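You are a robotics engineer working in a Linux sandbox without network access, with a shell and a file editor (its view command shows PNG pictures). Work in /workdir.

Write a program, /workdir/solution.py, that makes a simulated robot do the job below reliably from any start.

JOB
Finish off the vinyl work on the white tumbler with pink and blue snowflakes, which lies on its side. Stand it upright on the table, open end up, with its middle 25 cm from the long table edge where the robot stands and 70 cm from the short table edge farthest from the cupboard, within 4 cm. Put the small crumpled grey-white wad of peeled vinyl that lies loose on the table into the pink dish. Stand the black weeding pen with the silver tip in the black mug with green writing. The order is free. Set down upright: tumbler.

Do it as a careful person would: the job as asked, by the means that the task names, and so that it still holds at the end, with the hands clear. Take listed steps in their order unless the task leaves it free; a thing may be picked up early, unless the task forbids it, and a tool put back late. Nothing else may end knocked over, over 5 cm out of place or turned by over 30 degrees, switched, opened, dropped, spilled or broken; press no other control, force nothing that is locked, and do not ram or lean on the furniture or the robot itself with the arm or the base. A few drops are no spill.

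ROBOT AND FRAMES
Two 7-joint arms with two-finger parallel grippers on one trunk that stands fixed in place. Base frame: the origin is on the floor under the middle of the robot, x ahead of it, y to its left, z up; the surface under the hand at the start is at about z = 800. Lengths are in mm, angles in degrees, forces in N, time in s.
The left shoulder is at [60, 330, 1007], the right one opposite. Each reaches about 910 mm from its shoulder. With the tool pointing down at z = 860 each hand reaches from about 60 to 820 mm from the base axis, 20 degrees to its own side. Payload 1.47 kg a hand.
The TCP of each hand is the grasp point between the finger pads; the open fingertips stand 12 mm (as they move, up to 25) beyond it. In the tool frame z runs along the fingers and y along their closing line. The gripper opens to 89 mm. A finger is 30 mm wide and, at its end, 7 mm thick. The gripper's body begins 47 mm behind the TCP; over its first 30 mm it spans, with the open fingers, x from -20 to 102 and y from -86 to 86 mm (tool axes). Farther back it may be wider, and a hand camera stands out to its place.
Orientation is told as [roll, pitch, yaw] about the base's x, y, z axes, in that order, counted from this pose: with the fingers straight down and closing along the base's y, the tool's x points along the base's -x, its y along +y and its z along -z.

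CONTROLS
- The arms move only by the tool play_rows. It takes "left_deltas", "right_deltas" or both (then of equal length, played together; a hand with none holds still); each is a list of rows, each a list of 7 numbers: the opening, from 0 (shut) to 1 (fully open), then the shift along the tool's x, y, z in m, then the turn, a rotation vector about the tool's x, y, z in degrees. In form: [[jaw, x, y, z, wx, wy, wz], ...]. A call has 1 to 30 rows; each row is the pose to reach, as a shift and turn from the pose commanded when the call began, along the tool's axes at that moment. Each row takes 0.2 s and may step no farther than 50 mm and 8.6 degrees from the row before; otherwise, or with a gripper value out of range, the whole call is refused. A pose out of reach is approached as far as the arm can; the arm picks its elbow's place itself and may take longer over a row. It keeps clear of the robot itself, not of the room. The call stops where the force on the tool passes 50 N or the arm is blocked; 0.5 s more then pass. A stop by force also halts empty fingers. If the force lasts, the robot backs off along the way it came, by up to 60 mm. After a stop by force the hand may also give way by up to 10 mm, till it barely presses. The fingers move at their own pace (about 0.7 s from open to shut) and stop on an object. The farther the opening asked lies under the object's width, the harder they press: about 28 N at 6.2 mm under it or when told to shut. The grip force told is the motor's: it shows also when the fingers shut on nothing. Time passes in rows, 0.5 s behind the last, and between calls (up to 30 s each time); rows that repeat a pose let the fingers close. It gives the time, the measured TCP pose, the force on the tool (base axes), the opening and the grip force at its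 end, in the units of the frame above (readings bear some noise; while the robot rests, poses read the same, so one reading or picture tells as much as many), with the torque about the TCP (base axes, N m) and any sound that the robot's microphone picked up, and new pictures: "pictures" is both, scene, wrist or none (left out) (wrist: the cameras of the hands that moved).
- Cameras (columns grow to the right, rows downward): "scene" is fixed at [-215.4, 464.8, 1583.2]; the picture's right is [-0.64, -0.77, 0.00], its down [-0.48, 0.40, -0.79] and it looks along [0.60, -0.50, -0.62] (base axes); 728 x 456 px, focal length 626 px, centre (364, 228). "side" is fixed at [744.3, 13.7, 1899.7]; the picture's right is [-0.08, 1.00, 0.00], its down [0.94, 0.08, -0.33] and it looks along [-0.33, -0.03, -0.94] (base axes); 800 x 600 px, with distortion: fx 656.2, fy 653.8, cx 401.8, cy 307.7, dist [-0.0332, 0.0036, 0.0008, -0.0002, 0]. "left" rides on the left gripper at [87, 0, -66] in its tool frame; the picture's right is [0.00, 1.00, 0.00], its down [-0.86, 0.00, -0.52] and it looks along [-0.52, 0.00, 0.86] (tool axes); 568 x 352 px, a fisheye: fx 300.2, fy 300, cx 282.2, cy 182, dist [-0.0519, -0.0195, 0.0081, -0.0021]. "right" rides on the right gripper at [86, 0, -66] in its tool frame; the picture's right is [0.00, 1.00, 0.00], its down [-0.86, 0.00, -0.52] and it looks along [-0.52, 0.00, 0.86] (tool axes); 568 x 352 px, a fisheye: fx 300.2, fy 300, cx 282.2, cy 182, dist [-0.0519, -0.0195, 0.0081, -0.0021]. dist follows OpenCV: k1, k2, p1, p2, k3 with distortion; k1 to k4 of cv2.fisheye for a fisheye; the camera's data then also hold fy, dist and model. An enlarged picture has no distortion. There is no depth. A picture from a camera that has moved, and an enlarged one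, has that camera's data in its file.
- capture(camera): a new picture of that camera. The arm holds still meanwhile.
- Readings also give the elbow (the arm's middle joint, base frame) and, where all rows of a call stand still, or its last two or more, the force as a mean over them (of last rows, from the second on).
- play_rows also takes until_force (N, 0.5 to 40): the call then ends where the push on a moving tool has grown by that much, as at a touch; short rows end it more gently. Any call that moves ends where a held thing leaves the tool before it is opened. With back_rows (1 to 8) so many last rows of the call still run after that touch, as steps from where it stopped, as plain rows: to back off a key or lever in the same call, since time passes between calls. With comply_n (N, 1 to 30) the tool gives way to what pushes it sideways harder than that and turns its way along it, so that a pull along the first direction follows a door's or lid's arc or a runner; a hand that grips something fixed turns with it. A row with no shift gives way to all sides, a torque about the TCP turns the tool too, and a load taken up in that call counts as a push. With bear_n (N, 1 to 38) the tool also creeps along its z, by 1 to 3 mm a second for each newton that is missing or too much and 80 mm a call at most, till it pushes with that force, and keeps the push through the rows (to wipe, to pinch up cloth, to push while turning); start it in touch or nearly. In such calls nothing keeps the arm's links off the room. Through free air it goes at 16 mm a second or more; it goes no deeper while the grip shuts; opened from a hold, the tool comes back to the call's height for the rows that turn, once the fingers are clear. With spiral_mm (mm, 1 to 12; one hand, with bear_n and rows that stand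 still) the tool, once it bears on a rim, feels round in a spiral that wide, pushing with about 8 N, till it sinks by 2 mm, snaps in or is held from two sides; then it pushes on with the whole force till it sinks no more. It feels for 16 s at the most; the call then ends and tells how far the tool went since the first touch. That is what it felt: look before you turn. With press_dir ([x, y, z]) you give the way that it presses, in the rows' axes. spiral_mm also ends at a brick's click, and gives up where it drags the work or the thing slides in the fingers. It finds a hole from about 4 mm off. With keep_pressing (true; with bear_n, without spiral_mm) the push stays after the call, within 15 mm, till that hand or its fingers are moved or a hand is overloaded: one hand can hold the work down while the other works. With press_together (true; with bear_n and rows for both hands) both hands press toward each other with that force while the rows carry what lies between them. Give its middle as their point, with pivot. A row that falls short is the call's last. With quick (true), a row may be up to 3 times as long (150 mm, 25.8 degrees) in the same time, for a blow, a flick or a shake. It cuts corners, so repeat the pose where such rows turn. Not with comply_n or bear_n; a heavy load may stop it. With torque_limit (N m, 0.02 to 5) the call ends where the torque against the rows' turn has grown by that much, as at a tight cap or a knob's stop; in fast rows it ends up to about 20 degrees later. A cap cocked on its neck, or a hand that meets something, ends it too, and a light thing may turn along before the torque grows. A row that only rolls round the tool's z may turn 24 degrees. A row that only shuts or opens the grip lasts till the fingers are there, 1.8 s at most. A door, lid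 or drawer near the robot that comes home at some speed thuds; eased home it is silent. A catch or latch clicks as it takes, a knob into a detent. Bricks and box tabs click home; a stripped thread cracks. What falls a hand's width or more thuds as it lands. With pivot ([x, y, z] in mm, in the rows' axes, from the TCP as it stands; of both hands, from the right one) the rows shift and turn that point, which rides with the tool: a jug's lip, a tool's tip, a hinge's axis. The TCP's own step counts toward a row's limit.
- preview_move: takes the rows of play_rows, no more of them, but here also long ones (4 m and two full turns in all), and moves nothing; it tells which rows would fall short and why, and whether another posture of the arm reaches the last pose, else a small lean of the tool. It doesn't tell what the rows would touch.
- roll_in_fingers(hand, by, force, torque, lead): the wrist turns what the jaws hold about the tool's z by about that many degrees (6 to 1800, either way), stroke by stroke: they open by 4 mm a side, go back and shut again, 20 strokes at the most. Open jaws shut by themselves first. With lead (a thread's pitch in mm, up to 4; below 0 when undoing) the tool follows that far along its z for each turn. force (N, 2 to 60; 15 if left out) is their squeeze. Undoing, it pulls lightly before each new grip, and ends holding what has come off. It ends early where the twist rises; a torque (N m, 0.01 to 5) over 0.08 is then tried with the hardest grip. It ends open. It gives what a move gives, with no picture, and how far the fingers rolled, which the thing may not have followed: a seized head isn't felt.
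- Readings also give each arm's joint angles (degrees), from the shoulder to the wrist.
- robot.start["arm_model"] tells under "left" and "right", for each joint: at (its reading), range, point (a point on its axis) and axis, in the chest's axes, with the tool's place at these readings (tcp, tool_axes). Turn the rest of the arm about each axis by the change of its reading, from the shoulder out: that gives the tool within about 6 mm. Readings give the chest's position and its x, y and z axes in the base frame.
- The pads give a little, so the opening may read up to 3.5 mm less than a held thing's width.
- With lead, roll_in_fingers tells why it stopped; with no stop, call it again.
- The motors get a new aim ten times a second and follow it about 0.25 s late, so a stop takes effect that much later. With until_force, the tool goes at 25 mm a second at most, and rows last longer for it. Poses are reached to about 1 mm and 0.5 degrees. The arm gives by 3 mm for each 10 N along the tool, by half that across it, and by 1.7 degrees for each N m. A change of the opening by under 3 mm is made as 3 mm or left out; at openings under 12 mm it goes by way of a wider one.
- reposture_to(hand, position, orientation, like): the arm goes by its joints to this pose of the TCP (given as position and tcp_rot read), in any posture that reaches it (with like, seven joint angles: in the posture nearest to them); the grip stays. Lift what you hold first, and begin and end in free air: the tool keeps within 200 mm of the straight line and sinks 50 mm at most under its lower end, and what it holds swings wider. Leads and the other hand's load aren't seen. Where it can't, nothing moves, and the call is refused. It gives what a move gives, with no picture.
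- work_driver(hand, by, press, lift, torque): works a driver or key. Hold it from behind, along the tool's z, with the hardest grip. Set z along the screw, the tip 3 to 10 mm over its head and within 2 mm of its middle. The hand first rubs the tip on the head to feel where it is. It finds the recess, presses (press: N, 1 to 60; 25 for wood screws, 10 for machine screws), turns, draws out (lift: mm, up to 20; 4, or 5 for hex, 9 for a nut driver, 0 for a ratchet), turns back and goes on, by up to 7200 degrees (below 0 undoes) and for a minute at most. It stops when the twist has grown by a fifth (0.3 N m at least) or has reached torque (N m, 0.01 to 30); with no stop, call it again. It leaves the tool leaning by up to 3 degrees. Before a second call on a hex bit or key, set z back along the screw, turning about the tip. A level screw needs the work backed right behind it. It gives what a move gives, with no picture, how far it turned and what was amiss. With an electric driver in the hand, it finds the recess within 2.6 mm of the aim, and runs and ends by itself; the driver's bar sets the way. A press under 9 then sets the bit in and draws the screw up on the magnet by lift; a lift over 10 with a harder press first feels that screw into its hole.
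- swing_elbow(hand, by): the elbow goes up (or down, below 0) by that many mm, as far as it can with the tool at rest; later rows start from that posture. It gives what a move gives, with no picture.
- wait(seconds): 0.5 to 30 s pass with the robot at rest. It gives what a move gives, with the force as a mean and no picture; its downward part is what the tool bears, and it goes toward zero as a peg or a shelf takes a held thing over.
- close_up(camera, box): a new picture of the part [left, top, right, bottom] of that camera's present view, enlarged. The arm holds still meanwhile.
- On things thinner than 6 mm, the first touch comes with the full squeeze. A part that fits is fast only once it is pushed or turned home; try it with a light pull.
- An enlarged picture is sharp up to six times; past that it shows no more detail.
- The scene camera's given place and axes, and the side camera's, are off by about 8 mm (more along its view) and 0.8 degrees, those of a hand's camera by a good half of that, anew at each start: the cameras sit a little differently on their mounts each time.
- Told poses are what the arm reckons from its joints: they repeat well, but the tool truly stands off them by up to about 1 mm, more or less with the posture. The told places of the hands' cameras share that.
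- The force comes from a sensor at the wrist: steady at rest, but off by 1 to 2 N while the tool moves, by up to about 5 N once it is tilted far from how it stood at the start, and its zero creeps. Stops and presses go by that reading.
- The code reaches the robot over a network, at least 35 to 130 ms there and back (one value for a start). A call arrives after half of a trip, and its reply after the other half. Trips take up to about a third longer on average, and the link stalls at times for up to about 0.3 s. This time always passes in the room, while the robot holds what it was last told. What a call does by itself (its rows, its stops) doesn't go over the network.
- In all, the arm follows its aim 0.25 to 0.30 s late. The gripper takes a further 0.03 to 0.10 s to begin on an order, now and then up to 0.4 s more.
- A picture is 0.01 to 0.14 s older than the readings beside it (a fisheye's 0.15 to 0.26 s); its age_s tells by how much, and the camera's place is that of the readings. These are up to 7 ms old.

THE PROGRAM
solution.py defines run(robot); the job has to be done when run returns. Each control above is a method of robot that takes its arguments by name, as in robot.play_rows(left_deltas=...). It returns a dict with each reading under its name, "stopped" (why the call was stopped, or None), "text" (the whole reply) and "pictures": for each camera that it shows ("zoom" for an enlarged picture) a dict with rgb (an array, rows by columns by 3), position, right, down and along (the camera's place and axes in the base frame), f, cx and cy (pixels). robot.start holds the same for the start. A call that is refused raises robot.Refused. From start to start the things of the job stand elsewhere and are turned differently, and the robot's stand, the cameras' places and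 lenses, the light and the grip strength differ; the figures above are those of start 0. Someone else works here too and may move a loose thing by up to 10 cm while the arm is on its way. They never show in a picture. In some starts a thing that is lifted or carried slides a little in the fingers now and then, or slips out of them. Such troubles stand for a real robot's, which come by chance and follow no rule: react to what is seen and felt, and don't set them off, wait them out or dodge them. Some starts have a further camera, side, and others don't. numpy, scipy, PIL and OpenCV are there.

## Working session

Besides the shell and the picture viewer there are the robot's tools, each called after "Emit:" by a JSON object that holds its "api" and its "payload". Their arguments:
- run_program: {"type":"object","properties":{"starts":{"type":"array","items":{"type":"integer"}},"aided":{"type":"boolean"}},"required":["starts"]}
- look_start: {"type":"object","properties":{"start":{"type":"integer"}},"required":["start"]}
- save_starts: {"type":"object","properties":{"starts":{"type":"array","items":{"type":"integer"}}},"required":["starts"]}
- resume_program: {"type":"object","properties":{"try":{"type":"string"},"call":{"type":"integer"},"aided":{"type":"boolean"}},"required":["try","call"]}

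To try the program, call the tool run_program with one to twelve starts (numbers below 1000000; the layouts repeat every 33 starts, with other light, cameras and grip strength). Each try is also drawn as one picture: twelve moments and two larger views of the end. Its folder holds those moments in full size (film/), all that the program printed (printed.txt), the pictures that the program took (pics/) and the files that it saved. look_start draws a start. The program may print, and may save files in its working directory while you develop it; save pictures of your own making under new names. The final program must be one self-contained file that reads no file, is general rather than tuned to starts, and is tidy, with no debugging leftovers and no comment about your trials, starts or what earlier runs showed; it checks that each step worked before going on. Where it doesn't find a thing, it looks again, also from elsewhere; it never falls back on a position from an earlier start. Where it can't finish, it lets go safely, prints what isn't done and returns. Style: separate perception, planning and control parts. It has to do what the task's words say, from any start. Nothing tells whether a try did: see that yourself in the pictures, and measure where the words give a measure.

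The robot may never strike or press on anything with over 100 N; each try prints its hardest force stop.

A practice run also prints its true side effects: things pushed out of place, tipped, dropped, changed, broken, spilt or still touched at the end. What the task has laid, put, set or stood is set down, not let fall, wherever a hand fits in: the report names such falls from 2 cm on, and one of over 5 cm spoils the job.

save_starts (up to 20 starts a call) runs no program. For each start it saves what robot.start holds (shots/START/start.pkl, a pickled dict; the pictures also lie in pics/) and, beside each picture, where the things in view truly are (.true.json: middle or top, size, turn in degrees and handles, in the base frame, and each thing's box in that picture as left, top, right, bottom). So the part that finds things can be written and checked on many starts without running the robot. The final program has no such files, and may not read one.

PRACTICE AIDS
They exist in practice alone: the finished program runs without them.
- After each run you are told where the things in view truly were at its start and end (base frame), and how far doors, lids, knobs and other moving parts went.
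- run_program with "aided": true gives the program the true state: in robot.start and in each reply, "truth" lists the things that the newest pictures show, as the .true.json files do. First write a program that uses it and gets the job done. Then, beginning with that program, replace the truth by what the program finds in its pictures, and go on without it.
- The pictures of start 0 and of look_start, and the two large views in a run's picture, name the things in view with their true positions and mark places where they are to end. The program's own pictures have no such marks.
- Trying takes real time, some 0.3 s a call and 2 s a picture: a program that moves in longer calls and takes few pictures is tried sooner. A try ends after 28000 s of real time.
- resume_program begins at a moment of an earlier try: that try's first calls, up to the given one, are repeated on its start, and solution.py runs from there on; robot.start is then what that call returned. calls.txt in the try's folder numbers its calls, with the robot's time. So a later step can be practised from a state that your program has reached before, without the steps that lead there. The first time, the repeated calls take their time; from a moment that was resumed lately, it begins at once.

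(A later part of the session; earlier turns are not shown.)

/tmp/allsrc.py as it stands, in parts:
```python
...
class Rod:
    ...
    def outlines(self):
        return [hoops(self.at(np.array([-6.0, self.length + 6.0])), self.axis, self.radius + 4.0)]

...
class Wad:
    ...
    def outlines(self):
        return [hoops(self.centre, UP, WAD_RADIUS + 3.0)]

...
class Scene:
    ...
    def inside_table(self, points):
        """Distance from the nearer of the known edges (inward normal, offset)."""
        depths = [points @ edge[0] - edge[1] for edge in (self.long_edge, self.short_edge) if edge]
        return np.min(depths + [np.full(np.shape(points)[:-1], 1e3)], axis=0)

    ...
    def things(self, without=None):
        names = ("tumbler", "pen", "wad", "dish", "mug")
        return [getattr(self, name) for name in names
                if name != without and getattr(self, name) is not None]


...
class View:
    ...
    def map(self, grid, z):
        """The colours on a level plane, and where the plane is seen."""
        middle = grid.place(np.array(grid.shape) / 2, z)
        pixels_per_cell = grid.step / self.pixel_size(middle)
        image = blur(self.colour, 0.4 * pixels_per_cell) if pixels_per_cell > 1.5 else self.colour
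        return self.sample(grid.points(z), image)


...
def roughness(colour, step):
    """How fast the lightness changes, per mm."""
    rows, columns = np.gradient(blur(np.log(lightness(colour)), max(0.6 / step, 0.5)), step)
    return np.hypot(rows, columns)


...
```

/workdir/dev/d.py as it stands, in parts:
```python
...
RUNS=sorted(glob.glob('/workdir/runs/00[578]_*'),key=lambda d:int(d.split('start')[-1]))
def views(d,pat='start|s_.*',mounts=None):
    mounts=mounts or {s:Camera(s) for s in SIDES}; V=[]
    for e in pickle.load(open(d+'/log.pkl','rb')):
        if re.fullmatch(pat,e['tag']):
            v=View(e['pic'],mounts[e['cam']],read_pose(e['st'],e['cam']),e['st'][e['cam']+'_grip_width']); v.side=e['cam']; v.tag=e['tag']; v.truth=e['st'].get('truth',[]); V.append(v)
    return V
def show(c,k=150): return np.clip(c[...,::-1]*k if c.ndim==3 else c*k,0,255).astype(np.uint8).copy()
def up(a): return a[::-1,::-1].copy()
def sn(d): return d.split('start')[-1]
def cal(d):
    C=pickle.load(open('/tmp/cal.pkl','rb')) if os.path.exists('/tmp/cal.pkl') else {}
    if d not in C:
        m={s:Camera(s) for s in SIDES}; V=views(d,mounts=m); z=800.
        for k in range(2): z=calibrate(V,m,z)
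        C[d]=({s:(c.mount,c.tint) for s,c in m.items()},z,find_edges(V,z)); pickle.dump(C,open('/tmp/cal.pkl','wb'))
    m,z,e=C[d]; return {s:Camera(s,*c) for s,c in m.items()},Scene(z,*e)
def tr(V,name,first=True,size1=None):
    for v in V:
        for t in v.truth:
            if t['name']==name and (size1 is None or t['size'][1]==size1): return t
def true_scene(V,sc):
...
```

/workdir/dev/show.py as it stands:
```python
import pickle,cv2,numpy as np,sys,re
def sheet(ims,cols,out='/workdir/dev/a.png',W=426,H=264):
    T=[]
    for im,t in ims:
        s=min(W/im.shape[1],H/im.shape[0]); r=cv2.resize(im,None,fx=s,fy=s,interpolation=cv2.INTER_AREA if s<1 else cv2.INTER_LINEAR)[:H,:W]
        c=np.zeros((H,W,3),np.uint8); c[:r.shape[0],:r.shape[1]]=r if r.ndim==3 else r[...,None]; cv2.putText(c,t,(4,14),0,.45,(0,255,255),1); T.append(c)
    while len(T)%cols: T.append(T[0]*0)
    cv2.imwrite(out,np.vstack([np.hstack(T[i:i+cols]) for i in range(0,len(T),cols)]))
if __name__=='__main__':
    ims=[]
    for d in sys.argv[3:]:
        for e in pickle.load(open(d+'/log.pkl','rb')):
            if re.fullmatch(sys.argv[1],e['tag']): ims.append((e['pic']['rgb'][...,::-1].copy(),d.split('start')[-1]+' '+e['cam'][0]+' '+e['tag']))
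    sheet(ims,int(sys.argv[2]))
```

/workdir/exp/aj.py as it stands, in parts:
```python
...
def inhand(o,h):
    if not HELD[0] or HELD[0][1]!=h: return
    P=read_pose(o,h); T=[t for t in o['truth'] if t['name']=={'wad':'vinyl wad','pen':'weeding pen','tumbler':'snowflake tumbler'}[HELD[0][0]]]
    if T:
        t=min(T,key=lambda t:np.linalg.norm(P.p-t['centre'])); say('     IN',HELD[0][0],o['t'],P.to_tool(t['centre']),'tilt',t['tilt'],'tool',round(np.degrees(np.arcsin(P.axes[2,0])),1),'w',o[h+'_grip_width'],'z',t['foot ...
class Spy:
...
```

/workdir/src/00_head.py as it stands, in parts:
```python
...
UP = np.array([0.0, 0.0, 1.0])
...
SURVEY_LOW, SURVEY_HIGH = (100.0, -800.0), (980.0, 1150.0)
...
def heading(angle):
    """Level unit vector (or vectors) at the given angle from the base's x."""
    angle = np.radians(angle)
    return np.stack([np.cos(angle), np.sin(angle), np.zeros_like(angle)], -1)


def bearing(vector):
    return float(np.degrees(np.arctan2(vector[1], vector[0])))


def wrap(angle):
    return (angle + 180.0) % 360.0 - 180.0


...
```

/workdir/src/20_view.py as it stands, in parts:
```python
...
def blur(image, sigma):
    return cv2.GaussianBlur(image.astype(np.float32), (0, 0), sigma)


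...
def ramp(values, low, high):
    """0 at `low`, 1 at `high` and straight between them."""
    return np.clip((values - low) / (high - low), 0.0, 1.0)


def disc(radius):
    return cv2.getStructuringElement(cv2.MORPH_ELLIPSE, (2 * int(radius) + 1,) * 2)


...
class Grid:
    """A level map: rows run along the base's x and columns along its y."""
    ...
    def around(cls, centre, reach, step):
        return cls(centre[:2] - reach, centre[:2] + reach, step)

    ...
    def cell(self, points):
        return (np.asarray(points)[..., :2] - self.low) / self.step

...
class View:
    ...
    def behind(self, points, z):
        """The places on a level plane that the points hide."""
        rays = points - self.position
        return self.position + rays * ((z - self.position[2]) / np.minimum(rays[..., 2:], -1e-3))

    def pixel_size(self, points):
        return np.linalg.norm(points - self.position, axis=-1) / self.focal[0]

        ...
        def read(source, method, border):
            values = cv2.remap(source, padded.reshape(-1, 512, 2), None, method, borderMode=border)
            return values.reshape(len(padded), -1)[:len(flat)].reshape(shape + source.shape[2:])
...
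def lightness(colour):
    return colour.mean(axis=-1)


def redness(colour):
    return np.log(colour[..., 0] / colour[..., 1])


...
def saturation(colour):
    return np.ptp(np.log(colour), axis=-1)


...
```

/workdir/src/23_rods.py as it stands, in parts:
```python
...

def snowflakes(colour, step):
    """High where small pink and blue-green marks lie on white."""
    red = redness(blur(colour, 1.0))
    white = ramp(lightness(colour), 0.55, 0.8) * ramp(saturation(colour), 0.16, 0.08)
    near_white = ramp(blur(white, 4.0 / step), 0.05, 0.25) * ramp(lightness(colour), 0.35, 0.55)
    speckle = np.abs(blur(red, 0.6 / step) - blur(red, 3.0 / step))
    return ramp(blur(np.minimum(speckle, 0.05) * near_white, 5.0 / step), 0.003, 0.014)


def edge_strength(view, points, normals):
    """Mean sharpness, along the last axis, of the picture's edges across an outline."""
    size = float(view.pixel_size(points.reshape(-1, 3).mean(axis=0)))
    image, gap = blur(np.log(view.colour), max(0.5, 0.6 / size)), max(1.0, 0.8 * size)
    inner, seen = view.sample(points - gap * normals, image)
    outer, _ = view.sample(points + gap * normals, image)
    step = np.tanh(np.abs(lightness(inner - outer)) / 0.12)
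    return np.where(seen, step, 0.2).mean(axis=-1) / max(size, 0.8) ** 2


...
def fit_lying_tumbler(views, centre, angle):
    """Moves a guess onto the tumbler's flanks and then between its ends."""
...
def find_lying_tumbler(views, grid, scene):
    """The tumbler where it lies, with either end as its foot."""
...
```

View /workdir/dev/a.png

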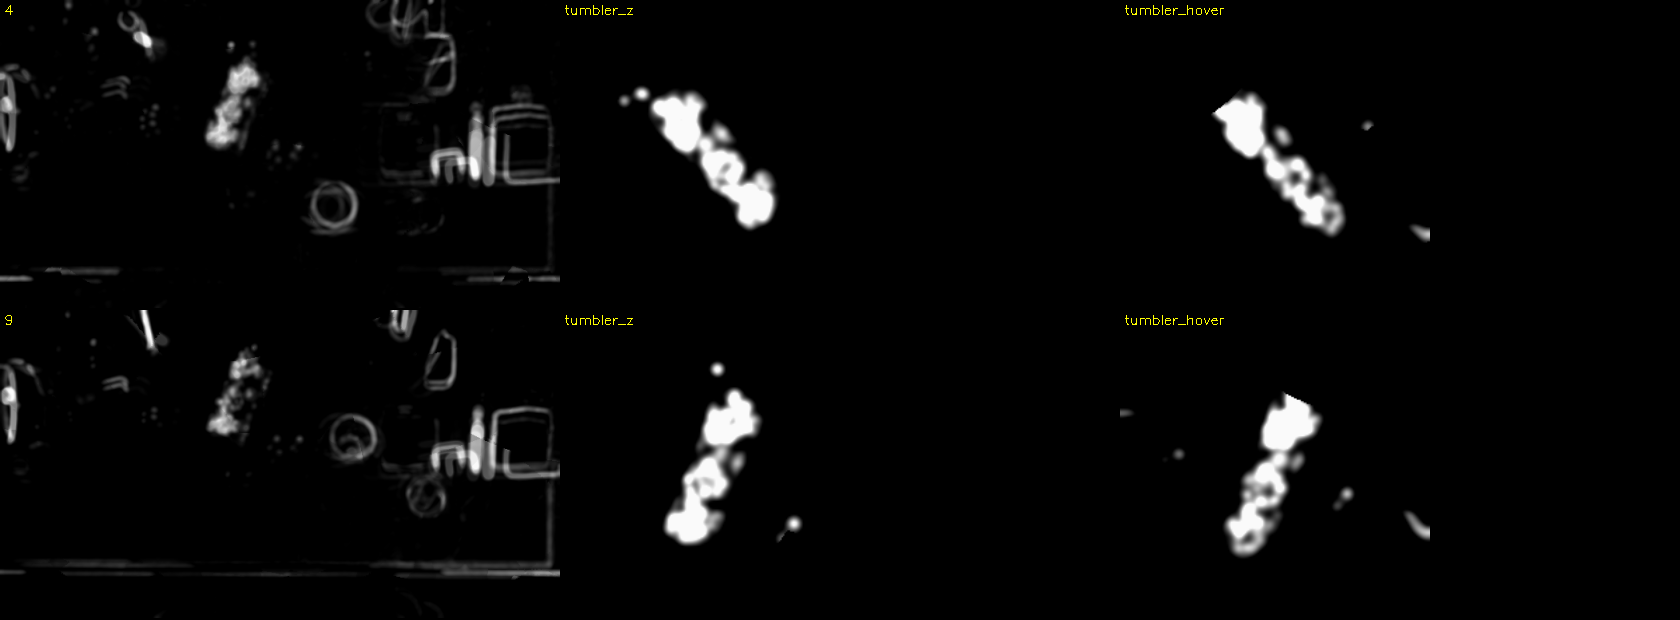

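```bash
cd /workdir; python3 - <<'E'
import re,glob,numpy as np
for f in sorted(glob.glob('runs/00[578]_*/trace.txt')):
    prev=None
    for l in open(f):
        m=re.match(r'\s+IN (\w+) ([\d.]+) \[(.*?)\] tilt (\S+) tool (\S+) w (\S+) z (\S+)',l)
        if not m:
            if l.startswith(('=====','LOST')): prev=None
            continue
        p=np.array(m[3].split(),float); cur=(m[1],p,float(m[4]),float(m[5]),float(m[6]),float(m[7]),m[2])
        if prev and prev[0]==cur[0] and abs(cur[4]-prev[4])<4 and np.linalg.norm(p-prev[1])>3: print(f.split('/')[1],cur[0],cur[6],prev[1],'->',p,'tilt',prev[2],cur[2],'tool',prev[3],cur[3],'z',prev[5],cur[5])
        prev=cur
E
python3 - <<'E'
s=open('/workdir/src/23_rods.py').read()
a=s.index('def snowflakes'); b=s.index('def edge_strength')
s=s[:a]+'''def snowflakes(colour, step):
    """High where small pink and blue-green marks lie on white; low on mere outlines."""
    white = ramp(lightness(colour), 0.55, 0.8) * ramp(saturation(colour), 0.16, 0.08)
    near_white = ramp(blur(white, 4.0 / step), 0.05, 0.25) * ramp(lightness(colour), 0.35, 0.55)
    rows, columns = np.gradient(blur(redness(colour), 1.6 / step), step)
    a, b, c = (blur(product, 5.0 / step) for product in (rows ** 2, columns ** 2, rows * columns))
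    strongest = (a + b) / 2 + np.hypot((a - b) / 2, c)
    every_way = np.sqrt(np.maximum(a + b - 1.15 * strongest, 0.0))
    return ramp(every_way, 0.0015, 0.006) * blur(near_white, 3.0 / step)


'''+s[b:]
open('/workdir/src/23_rods.py','w').write(s)
E
cat > /tmp/t.py <<'E'
exec(open('/workdir/dev/d.py').read())
np.set_printoptions(precision=2)
def err(p,t): 
    a=heading(t['yaw']+90.); e=p.centre-t['centre']; return np.array([e@a,e@np.cross(UP,a),wrap(2*(bearing(p.axis)-t['yaw']-90))/2]).round(1)
ims=[]
for d in RUNS:
    m,sc=cal(d); V=views(d,mounts=m); t0=time.time()
    p=find_lying_tumbler(V,G,sc); print(sn(d),p and err(p,tr(V,'snowflake tumbler')),np.array(find_lying_tumbler.info[:2]+(fit_lying_tumbler.info,)),end=' | ')
    if sn(d) in('7','9'): ims.append((up(show(find_lying_tumbler.info[4],250)),sn(d)))
    for W in views(d,'tumbler_z|tumbler',m)[-2:]:
        t=tr([W],'snowflake tumbler'); p=find_lying_tumbler([W],Grid.around(np.array(t['centre']),220,1.),sc); print(W.tag[7:],p and err(p,t),np.array(find_lying_tumbler.info[:2]+(fit_lying_tumbler.info,)),end=' | ')
        if sn(d) in('7','9'): ims.append((up(show(find_lying_tumbler.info[4],250)),W.tag))
    print(' ',round(time.time()-t0,1))
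sheet(ims,3,W=500,H=280)
E
python3 /tmp/t.py 2>&1 | sed 's/np.float64//g;s/array//g'
```

```text
007_start1 pen 135.7 [-30.   -0.2  30. ] -> [-22.    1.6  53.8] tilt 90.0 98.0 tool -14.9 -14.9 z 797.0 797.0
008_start10 tumbler 252.0 [ -3.5 -35.7  49.3] -> [-81.8 207.6 167.8] tilt 90.0 90.0 tool -5.0 -5.1 z 788.0 788.0
008_start10 tumbler 254.0 [-81.8 207.6 167.8] -> [-140.1  203.8   75.2] tilt 90.0 90.0 tool -5.1 -4.7 z 788.0 788.0
008_start10 tumbler 258.9 [-140.1  203.8   75.2] -> [-142.7  202.1   56.8] tilt 90.0 90.0 tool -4.7 -5.2 z 788.0 788.0
008_start11 tumbler 372.0 [-8.8  0.2  7.7] -> [-29.7   0.5  10.1] tilt 7.0 2.0 tool 73.5 85.1 z 829.0 800.0
008_start4 tumbler 269.8 [ 22.7  30.2 113.9] -> [17.3 46.5 88.6] tilt 90.0 90.0 tool -4.8 -4.9 z 796.0 796.0
008_start4 tumbler 276.3 [17.3 46.5 88.6] -> [ 8.8 61.9 63.2] tilt 90.0 90.0 tool -4.9 -4.9 z 796.0 796.0
008_start4 tumbler 282.9 [ 8.8 61.9 63.2] -> [-3.2 76.4 37.3] tilt 90.0 90.0 tool -4.9 -4.4 z 796.0 796.0
008_start4 tumbler 289.5 [-3.2 76.4 37.3] -> [-16.9  89.2  12.7] tilt 90.0 90.0 tool -4.4 -5.1 z 796.0 796.0
008_start4 tumbler 292.8 [-16.9  89.2  12.7] -> [-24.   95.5   2.3] tilt 90.0 90.0 tool -5.1 -4.6 z 796.0 796.0
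0 [-1.7  0.4  0.2] [0.76 0.53 0.82] |  [-3.5  0.4  0.5] [0.83 0.81 0.94] | _z [-9.4 -0.4  0.5] [0.84 0.85 0.97] |   6.8
1 [-3.5 -1.3  0.8] [0.75 0.52 0.74] |  [-2.8 -1.   0.5] [0.83 0.81 0.92] | _z [-8.6 -1.8  0.5] [0.84 0.85 0.97] |   5.9
2 [-2.   0.   0.2] [0.75 0.48 0.73] |  [-3.9  0.3  0.5] [0.82 0.79 0.93] | _z [-2.8 -1.   0.5] [0.84 0.85 0.98] |   5.9
3 [-2.8 -1.2  0.2] [0.73 0.48 0.75] |  [-2.6 -1.7  0.5] [0.82 0.79 0.91] | _z [-7.6 -1.7  0.5] [0.84 0.85 0.97] |   6.4
4 [-2.5  2.2  0.2] [0.86 0.64 0.71] |  [-2.6 -1.4  0.5] [0.83 0.82 0.95] | _z [-2.6 -1.4  0.5] [0.85 0.87 0.97] |   6.5
5 [-1.7  0.4  0.8] [0.75 0.53 0.77] |  [-3.5 -0.1  0.5] [0.82 0.81 0.94] | _z [-3.6 -0.7  0.5] [0.83 0.85 0.98] |   6.0
6 [-2.6 -1.3  0.2] [0.85 0.59 0.79] |  [-3.6 -2.7  0.5] [0.82 0.79 0.89] | _z [-7.9 -3.6  0.5] [0.84 0.85 0.98] |   6.1
7 [-0.8  1.7  1. ] [0.73 0.44 0.68] |  [-3.5 -0.1  0.5] [0.83 0.81 0.95] | _z [-7.8 -0.5  0.8] [0.84 0.86 0.99] |   6.1
8 [-0.7  0.4  0.5] [0.74 0.46 0.76] |  [-3.4  0.2  0.5] [0.83 0.81 0.95] | _z [-3.6 -0.7  0.5] [0.84 0.86 0.99] |   7.2
9 [-0.7 -1.6  0. ] [0.71 0.41 0.75] |  [-2.9 -0.2  0.5] [0.82 0.79 0.92] | _z [-5.8 -1.   0.2] [0.84 0.85 0.97] |   6.1
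10 [-4.5  0.1  0.5] [0.86 0.66 0.85] |  [-3.1  0.2 -0.2] [0.8  0.76 0.94] | _z [-5.7 -0.3 -0.2] [0.81 0.82 0.98] |   6.2
11 [-3.2  0.   0.5] [0.84 0.6  0.8 ] |  [-2.6 -1.3  0.5] [0.83 0.81 0.89] | _z [-4.8 -1.7  0.5] [0.85 0.87 0.93] |   6.3
12 [-3.2  0.1 -0.5] [0.84 0.61 0.84] |  [-1.9  0.7 -0.5] [0.85 0.82 0.96] | _z [-2.9 -0.3 -0.5] [0.86 0.88 0.98] |   6.4
13 [-2.8 -1.2  0.5] [0.83 0.61 0.85] |  [-3.7 -1.5  0.5] [0.83 0.81 0.95] | _z [-8.6 -1.8  0.5] [0.84 0.85 0.98] |   5.8
14 [-3.5  0.2  0.5] [0.8  0.56 0.75] |  [-6.4  0.9 -0.5] [0.81 0.77 0.88] | _z [-6.9  1.2 -0.5] [0.85 0.86 0.96] |   5.9
15 [-1.9 -2.   0.8] [0.73 0.45 0.73] |  [-4.9 -3.1  0.5] [0.82 0.8  0.92] | _z [-5.4 -3.   0.5] [0.83 0.84 0.98] |   5.6
16 [-1.7  0.9  0.5] [0.85 0.65 0.83] |  [-3.2 -1.  -0.2] [0.85 0.84 0.95] | _z [-5.2 -1.  -0.2] [0.86 0.89 0.98] |   5.9
```

View /workdir/dev/a.png

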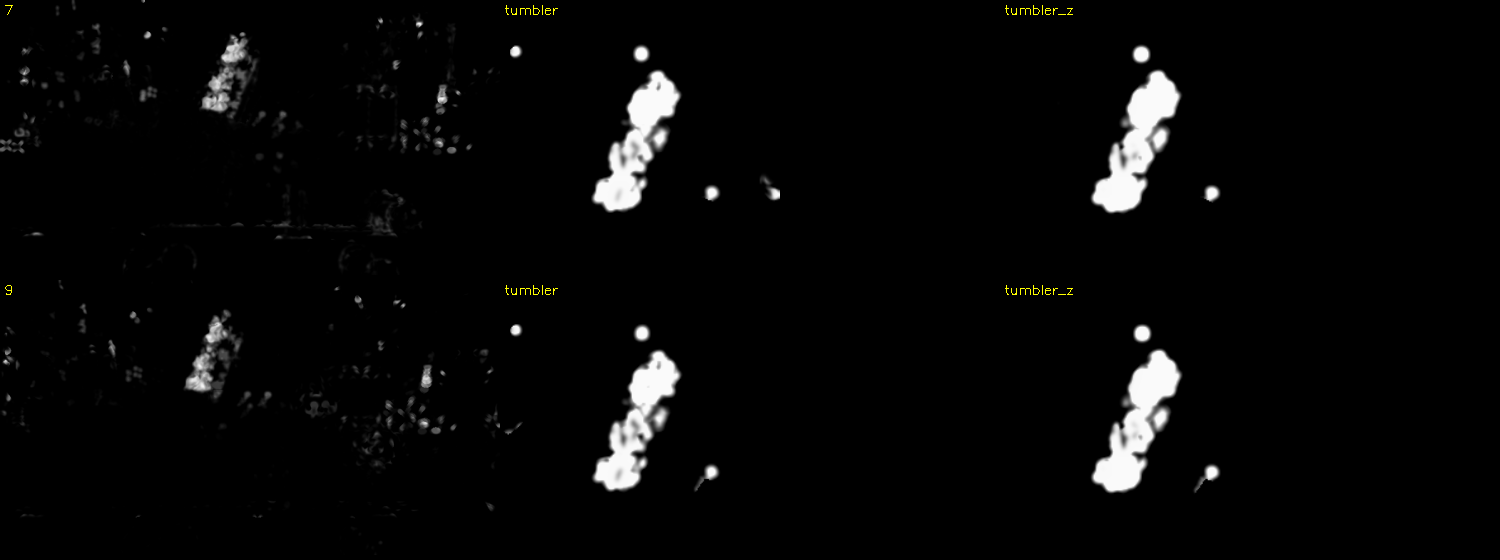

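```bash
cd /workdir; sed -n '205,232p' runs/008_start4/trace.txt | cut -c1-200; echo ....; grep -n -A14 "248.[0-9] play" runs/008_start10/trace.txt | cut -c1-200 | head -24; echo ....;  grep -B3 -A3 "372.0 play" runs/008_start11/trace.txt | cut -c1-200; for s in 2 15; do grep -A7 "left the tool" runs/007_start$s/trace.txt | grep -E "left the|shot lost" | tail -4| cut -c1-190; done
```

```text
   252.2 play l 1 [645.1, 110.2, 841.4] F [0.1, -0.1, -0.5] w 82.1 0.2 
   253.5 play l 1 [645.1, 110.2, 841.4] F [0.1, -0.1, -0.7] w 78.9 0.0 
   254.3 play l 1 [645.1, 110.2, 841.4] F [0.1, 0.1, -0.6] w 74.8 0.0 
   255.6 play l 1 [645.2, 110.3, 841.6] F [0.1, -0.1, -0.4] w 73.7 18.6 
   256.7 play l 3 [645.2, 110.3, 841.6] F [0.0, 0.1, -0.6] w 77.1 0.0 
   258.1 play l 3 [645.3, 110.5, 841.7] F [0.1, 0.1, -0.4] w 73.7 27.5 
     IN tumbler 258.1 [-7.3  0.4  5.3] tilt 90 tool -4.8 w 73.7 z 798.0
shot tumbler_closed left [('tumbler', [638.0, 113.0, 837.0], -112.0, 90), ('nyl wad', [378.0, -118.0, 810.0], 99.0, 0), ('ap dish', [379.0, -131.0, 815.0], -94.0, 0), ('ing pen', [348.0, -366.0, 873.0
   263.2 play l 30 [486.3, 214.0, 952.5] F [-0.1, -0.2, -0.4] w 0.0 22.5 stopped in row 22 (left hand): the held thing left the tool; the commanded pose is now the measured one heard: thud
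     IN tumbler 263.2 [ 22.7  30.2 113.9] tilt 90 tool -4.8 w 0.0 z 796.0
   269.8 play l 30 [473.6, 222.4, 926.8] F [0.0, -0.2, -0.4] w 0.0 23.0 
     IN tumbler 269.8 [17.3 46.5 88.6] tilt 90 tool -4.9 w 0.0 z 796.0
   276.3 play l 30 [461.1, 230.0, 900.9] F [0.0, -0.2, -0.3] w 0.0 22.3 
     IN tumbler 276.3 [ 8.8 61.9 63.2] tilt 90 tool -4.9 w 0.0 z 796.0
   282.9 play l 30 [448.6, 238.3, 874.1] F [0.1, -0.3, -0.5] w 0.0 22.3 
     IN tumbler 282.9 [-3.2 76.4 37.3] tilt 90 tool -4.4 w 0.0 z 796.0
   289.5 play l 30 [436.3, 245.9, 848.5] F [0.1, -0.2, -0.5] w 0.0 23.0 
     IN tumbler 289.5 [-16.9  89.2  12.7] tilt 90 tool -5.1 w 0.0 z 796.0
   292.8 play l 14 [429.7, 249.6, 837.5] F [-0.1, -0.2, -0.6] w 0.0 22.9 
     IN tumbler 292.8 [-24.   95.5   2.3] tilt 90 tool -4.6 w 0.0 z 796.0
   294.6 play l 3 [429.6, 249.6, 837.4] F [0.0, -0.2, -0.6] w 88.7 0.0 
   296.0 play l 4 [429.9, 250.2, 957.8] F [0.3, -0.2, -0.2] w 88.7 0.0 
shot turned left [('tumbler', [518.0, 206.0, 837.0], -49.0, 90), ('nyl wad', [378.0, -118.0, 810.0], 99.0, 0), ('ap dish', [379.0, -131.0, 815.0], -94.0, 0), ('ing pen', [348.0, -366.0, 873.0], 177.0,
===== tumbler
   297.6 play l 4 [430.4, 250.5, 1109.5] F [0.0, -0.2, -0.7] w 88.7 0.0 
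   299.6 repo l 0 [309.2, 60.9, 1109.8] F [-3.3, 0.7, -1.6] w 88.7 0.1 
   301.2 play l 5 [314.4, 28.8, 951.6] F [-3.2, 0.7, -0.9] w 88.7 0.0 
shot tend left [('tumbler', [518.0, 206.0, 837.0], -49.0, 90), ('nyl wad', [378.0, -118.0, 810.0], 99.0, 0), ('ap dish', [379.0, -131.0, 815.0], -94.0, 0), ('ing pen', [348.0, -366.0, 873.0], 177.0, 1
....
....
     IN tumbler 367.5 [-7.3 -0.2  6.3] tilt 51 tool 34.4 w 73.6 z 827.0
   370.3 play l 7 [431.7, 253.1, 946.6] F [0.2, 0.4, -2.4] w 73.6 28.0 
     IN tumbler 370.3 [-8.8  0.2  7.7] tilt 7 tool 73.5 w 73.6 z 829.0
   372.0 play l 3 [432.2, 254.3, 934.5] F [-0.2, 0.4, -0.6] w 73.6 27.8 
     IN tumbler 372.0 [-29.7   0.5  10.1] tilt 2 tool 85.1 w 73.6 z 800.0
shot tumbler_over left [('tumbler', [428.0, 248.0, 904.0], 147.0, 2), ('nyl wad', [430.0, -83.0, 810.0], 146.0, 0), ('ap dish', [429.0, -95.0, 815.0], -84.0, 0), ('ing pen', [234.0, -239.0, 883.0], 15
   377.6 play r 20 [512.6, 41.9, 1083.2] F [0.4, -0.2, 0.4] w 88.7 0.0 
   197.2 play l 7 [568.8, 245.7, 941.8] F [-0.6, 0.2, 0.0] w 23.3 0.0 stopped in row 5 (left hand): the held thing left the tool; the commanded pose is now the measured one
LOST stopped in row 5 (left hand): the held thing left the tool; the commanded pose is now the measured one
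shot lost left [('tumbler', [627.0, 183.0, 837.0], -132.0, 90), ('nyl wad', [534.0, -74.0, 810.0], -159.0, 0), ('ap dish', [529.0, -63.0, 815.0], 117.0, 0), ('ing pen', [328.0, -149.0, 875.0
shot lost2 left [('tumbler', [627.0, 183.0, 837.0], -132.0, 90), ('nyl wad', [534.0, -74.0, 810.0], -159.0, 0), ('ap dish', [529.0, -63.0, 815.0], 117.0, 0), ('ing pen', [328.0, -149.0, 875.
   159.3 play l 7 [545.6, 160.8, 946.4] F [0.1, 2.0, -1.3] w 0.0 22.8 stopped in row 7 (left hand): the held thing left the tool; the commanded pose is now the measured one
LOST stopped in row 7 (left hand): the held thing left the tool; the commanded pose is now the measured one
shot lost left [('tumbler', [591.0, 81.0, 837.0], -144.0, 90), ('nyl wad', [490.0, -123.0, 810.0], -137.0, 0), ('ap dish', [488.0, -134.0, 815.0], -85.0, 0), ('ing pen', [302.0, -101.0, 805.
shot lost2 left [('tumbler', [591.0, 81.0, 837.0], -144.0, 90), ('nyl wad', [490.0, -123.0, 810.0], -137.0, 0), ('ap dish', [488.0, -134.0, 815.0], -85.0, 0), ('ing pen', [302.0, -101.0, 805
```

```bash
cd /workdir; cat > src/24_clutter.py <<'E'
class Clutter:
    """How high the other things on the table may reach.

    A place in the air is free once the views see plain table through it.
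    """

    LEVELS = (0.0, 15.0, 30.0, 50.0, 70.0, 100.0, 130.0, 170.0, 220.0)
    TALLEST = 250.0

    def __init__(self, views, scene):
        self.grid, self.table_z = Grid(SURVEY_LOW, SURVEY_HIGH, 6.0), scene.table_z
        fine = Grid(SURVEY_LOW, SURVEY_HIGH, 2.0)
        plain = [self.plain_table(view, fine, scene) for view in views]
        self.masks = plain
        self.heights = np.full(self.grid.shape, self.TALLEST)
        for level in self.LEVELS[::-1]:
            points = self.grid.points(scene.table_z + level)
            free, blocked = np.zeros(self.grid.shape), np.zeros(self.grid.shape)
            for view, verdicts in zip(views, plain):
                cells = np.moveaxis(fine.cell(view.behind(points, scene.table_z)), -1, 0)
                verdict = ndimage.map_coordinates(verdicts, cells, order=0)
                free += verdict > 0
                blocked += verdict < 0
            self.heights[(free >= 2) | ((free == 1) & (blocked <= 2))] = level
        points = self.grid.points(scene.table_z)
        self.heights[scene.inside_table(points) < 12.0] = 0.0
        for thing in scene.things():
            beneath = np.min([thing.distance(points + rise * UP) for rise in (5.0, 30.0)], axis=0)
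            self.heights[ndimage.binary_fill_holes(beneath < 22.0)] = 0.0
        self.heights = ndimage.grey_opening(self.heights, size=(3, 3))
        rises = np.arange(0.0, 400.0, self.grid.step)
        self.gaps = ndimage.distance_transform_edt(
            rises >= self.heights[..., None], sampling=self.grid.step)

    @staticmethod
    def plain_table(view, grid, scene):
        """A map with 1 where the view shows plain table, -1 where else it shows, 0 elsewhere."""
        colour, seen = view.map(grid, scene.table_z)
        points = grid.points(scene.table_z)
        seen &= (scene.inside_table(points) > 6.0) & (view.pixel_size(points) < 3.0)
        smooth = blur(colour, 1.0)
        plain = ((roughness(smooth, grid.step) < 0.016) & (saturation(smooth) < 0.12)
                 & (lightness(smooth) > 0.5))
        plain = cv2.morphologyEx(np.uint8(plain & seen), cv2.MORPH_OPEN, disc(5))
        _, labels, stats, _ = cv2.connectedComponentsWithStats(plain, connectivity=4)
        plain = (plain > 0) & (stats[labels, cv2.CC_STAT_AREA] * grid.step ** 2 > 12000.0)
        return np.where(plain, 1, -1).astype(np.int8) * seen

    def distance(self, points):
        cells = np.c_[self.grid.cell(points), (points[:, 2] - self.table_z) / self.grid.step]
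        return ndimage.map_coordinates(self.gaps, cells.T, order=1, mode="nearest")
E
cat > /tmp/t.py <<'E'
exec(open('/workdir/dev/d.py').read())
ims=[]
for d in [RUNS[4],RUNS[10],RUNS[13],RUNS[16]]:
    m,sc=cal(d); V=views(d,mounts=m); true_scene(V,sc); t0=time.time()
    C=Clutter(V,sc); print(time.time()-t0)
    im=cv2.applyColorMap(np.uint8(np.sqrt(C.heights/250)*255),cv2.COLORMAP_JET); im=cv2.resize(im,None,fx=3,fy=3,interpolation=0)
    T={(t['name'],tuple(t['centre'])):t for v in V for t in v.truth if 'size' in t and 'centre' in t}
    L=[]
    for t in T.values():
        c=(C.grid.cell(np.array(t['centre']))+.5)*3; h=t.get('foot_top_z',[0,800])[1]-800
        if h>20: cv2.circle(im,(int(c[1]),int(c[0])),int(min(t['size'][:2])/4),(255,255,255),1); L.append((c,h))
    im=up(im)
    for c,h in L: cv2.putText(im,'%d'%h,(int(im.shape[1]-c[1])-10,int(im.shape[0]-c[0])+4),0,.4,(255,255,255),1)
    ims.append((im,sn(d)))
    if len(ims)==1:
        k=[i for i,v in enumerate(V) if v.tag=='s_far']; g=Grid(SURVEY_LOW,SURVEY_HIGH,2.)
        a=[show(V[i].map(g,800)[0]*np.where(C.masks[i][...,None]>0,[.7,1.1,.7],np.where(C.masks[i][...,None]<0,1,0))) for i in k]; ex=[(up(x),'far') for x in a]
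sheet(ims+ex,2,W=978,H=441)
E
python3 /tmp/t.py 2>&1 | sed 's/np.float64//g;s/array//g'
```

```text
2.095379590988159
1.996767282485962
1.7809863090515137
1.8322365283966064
```

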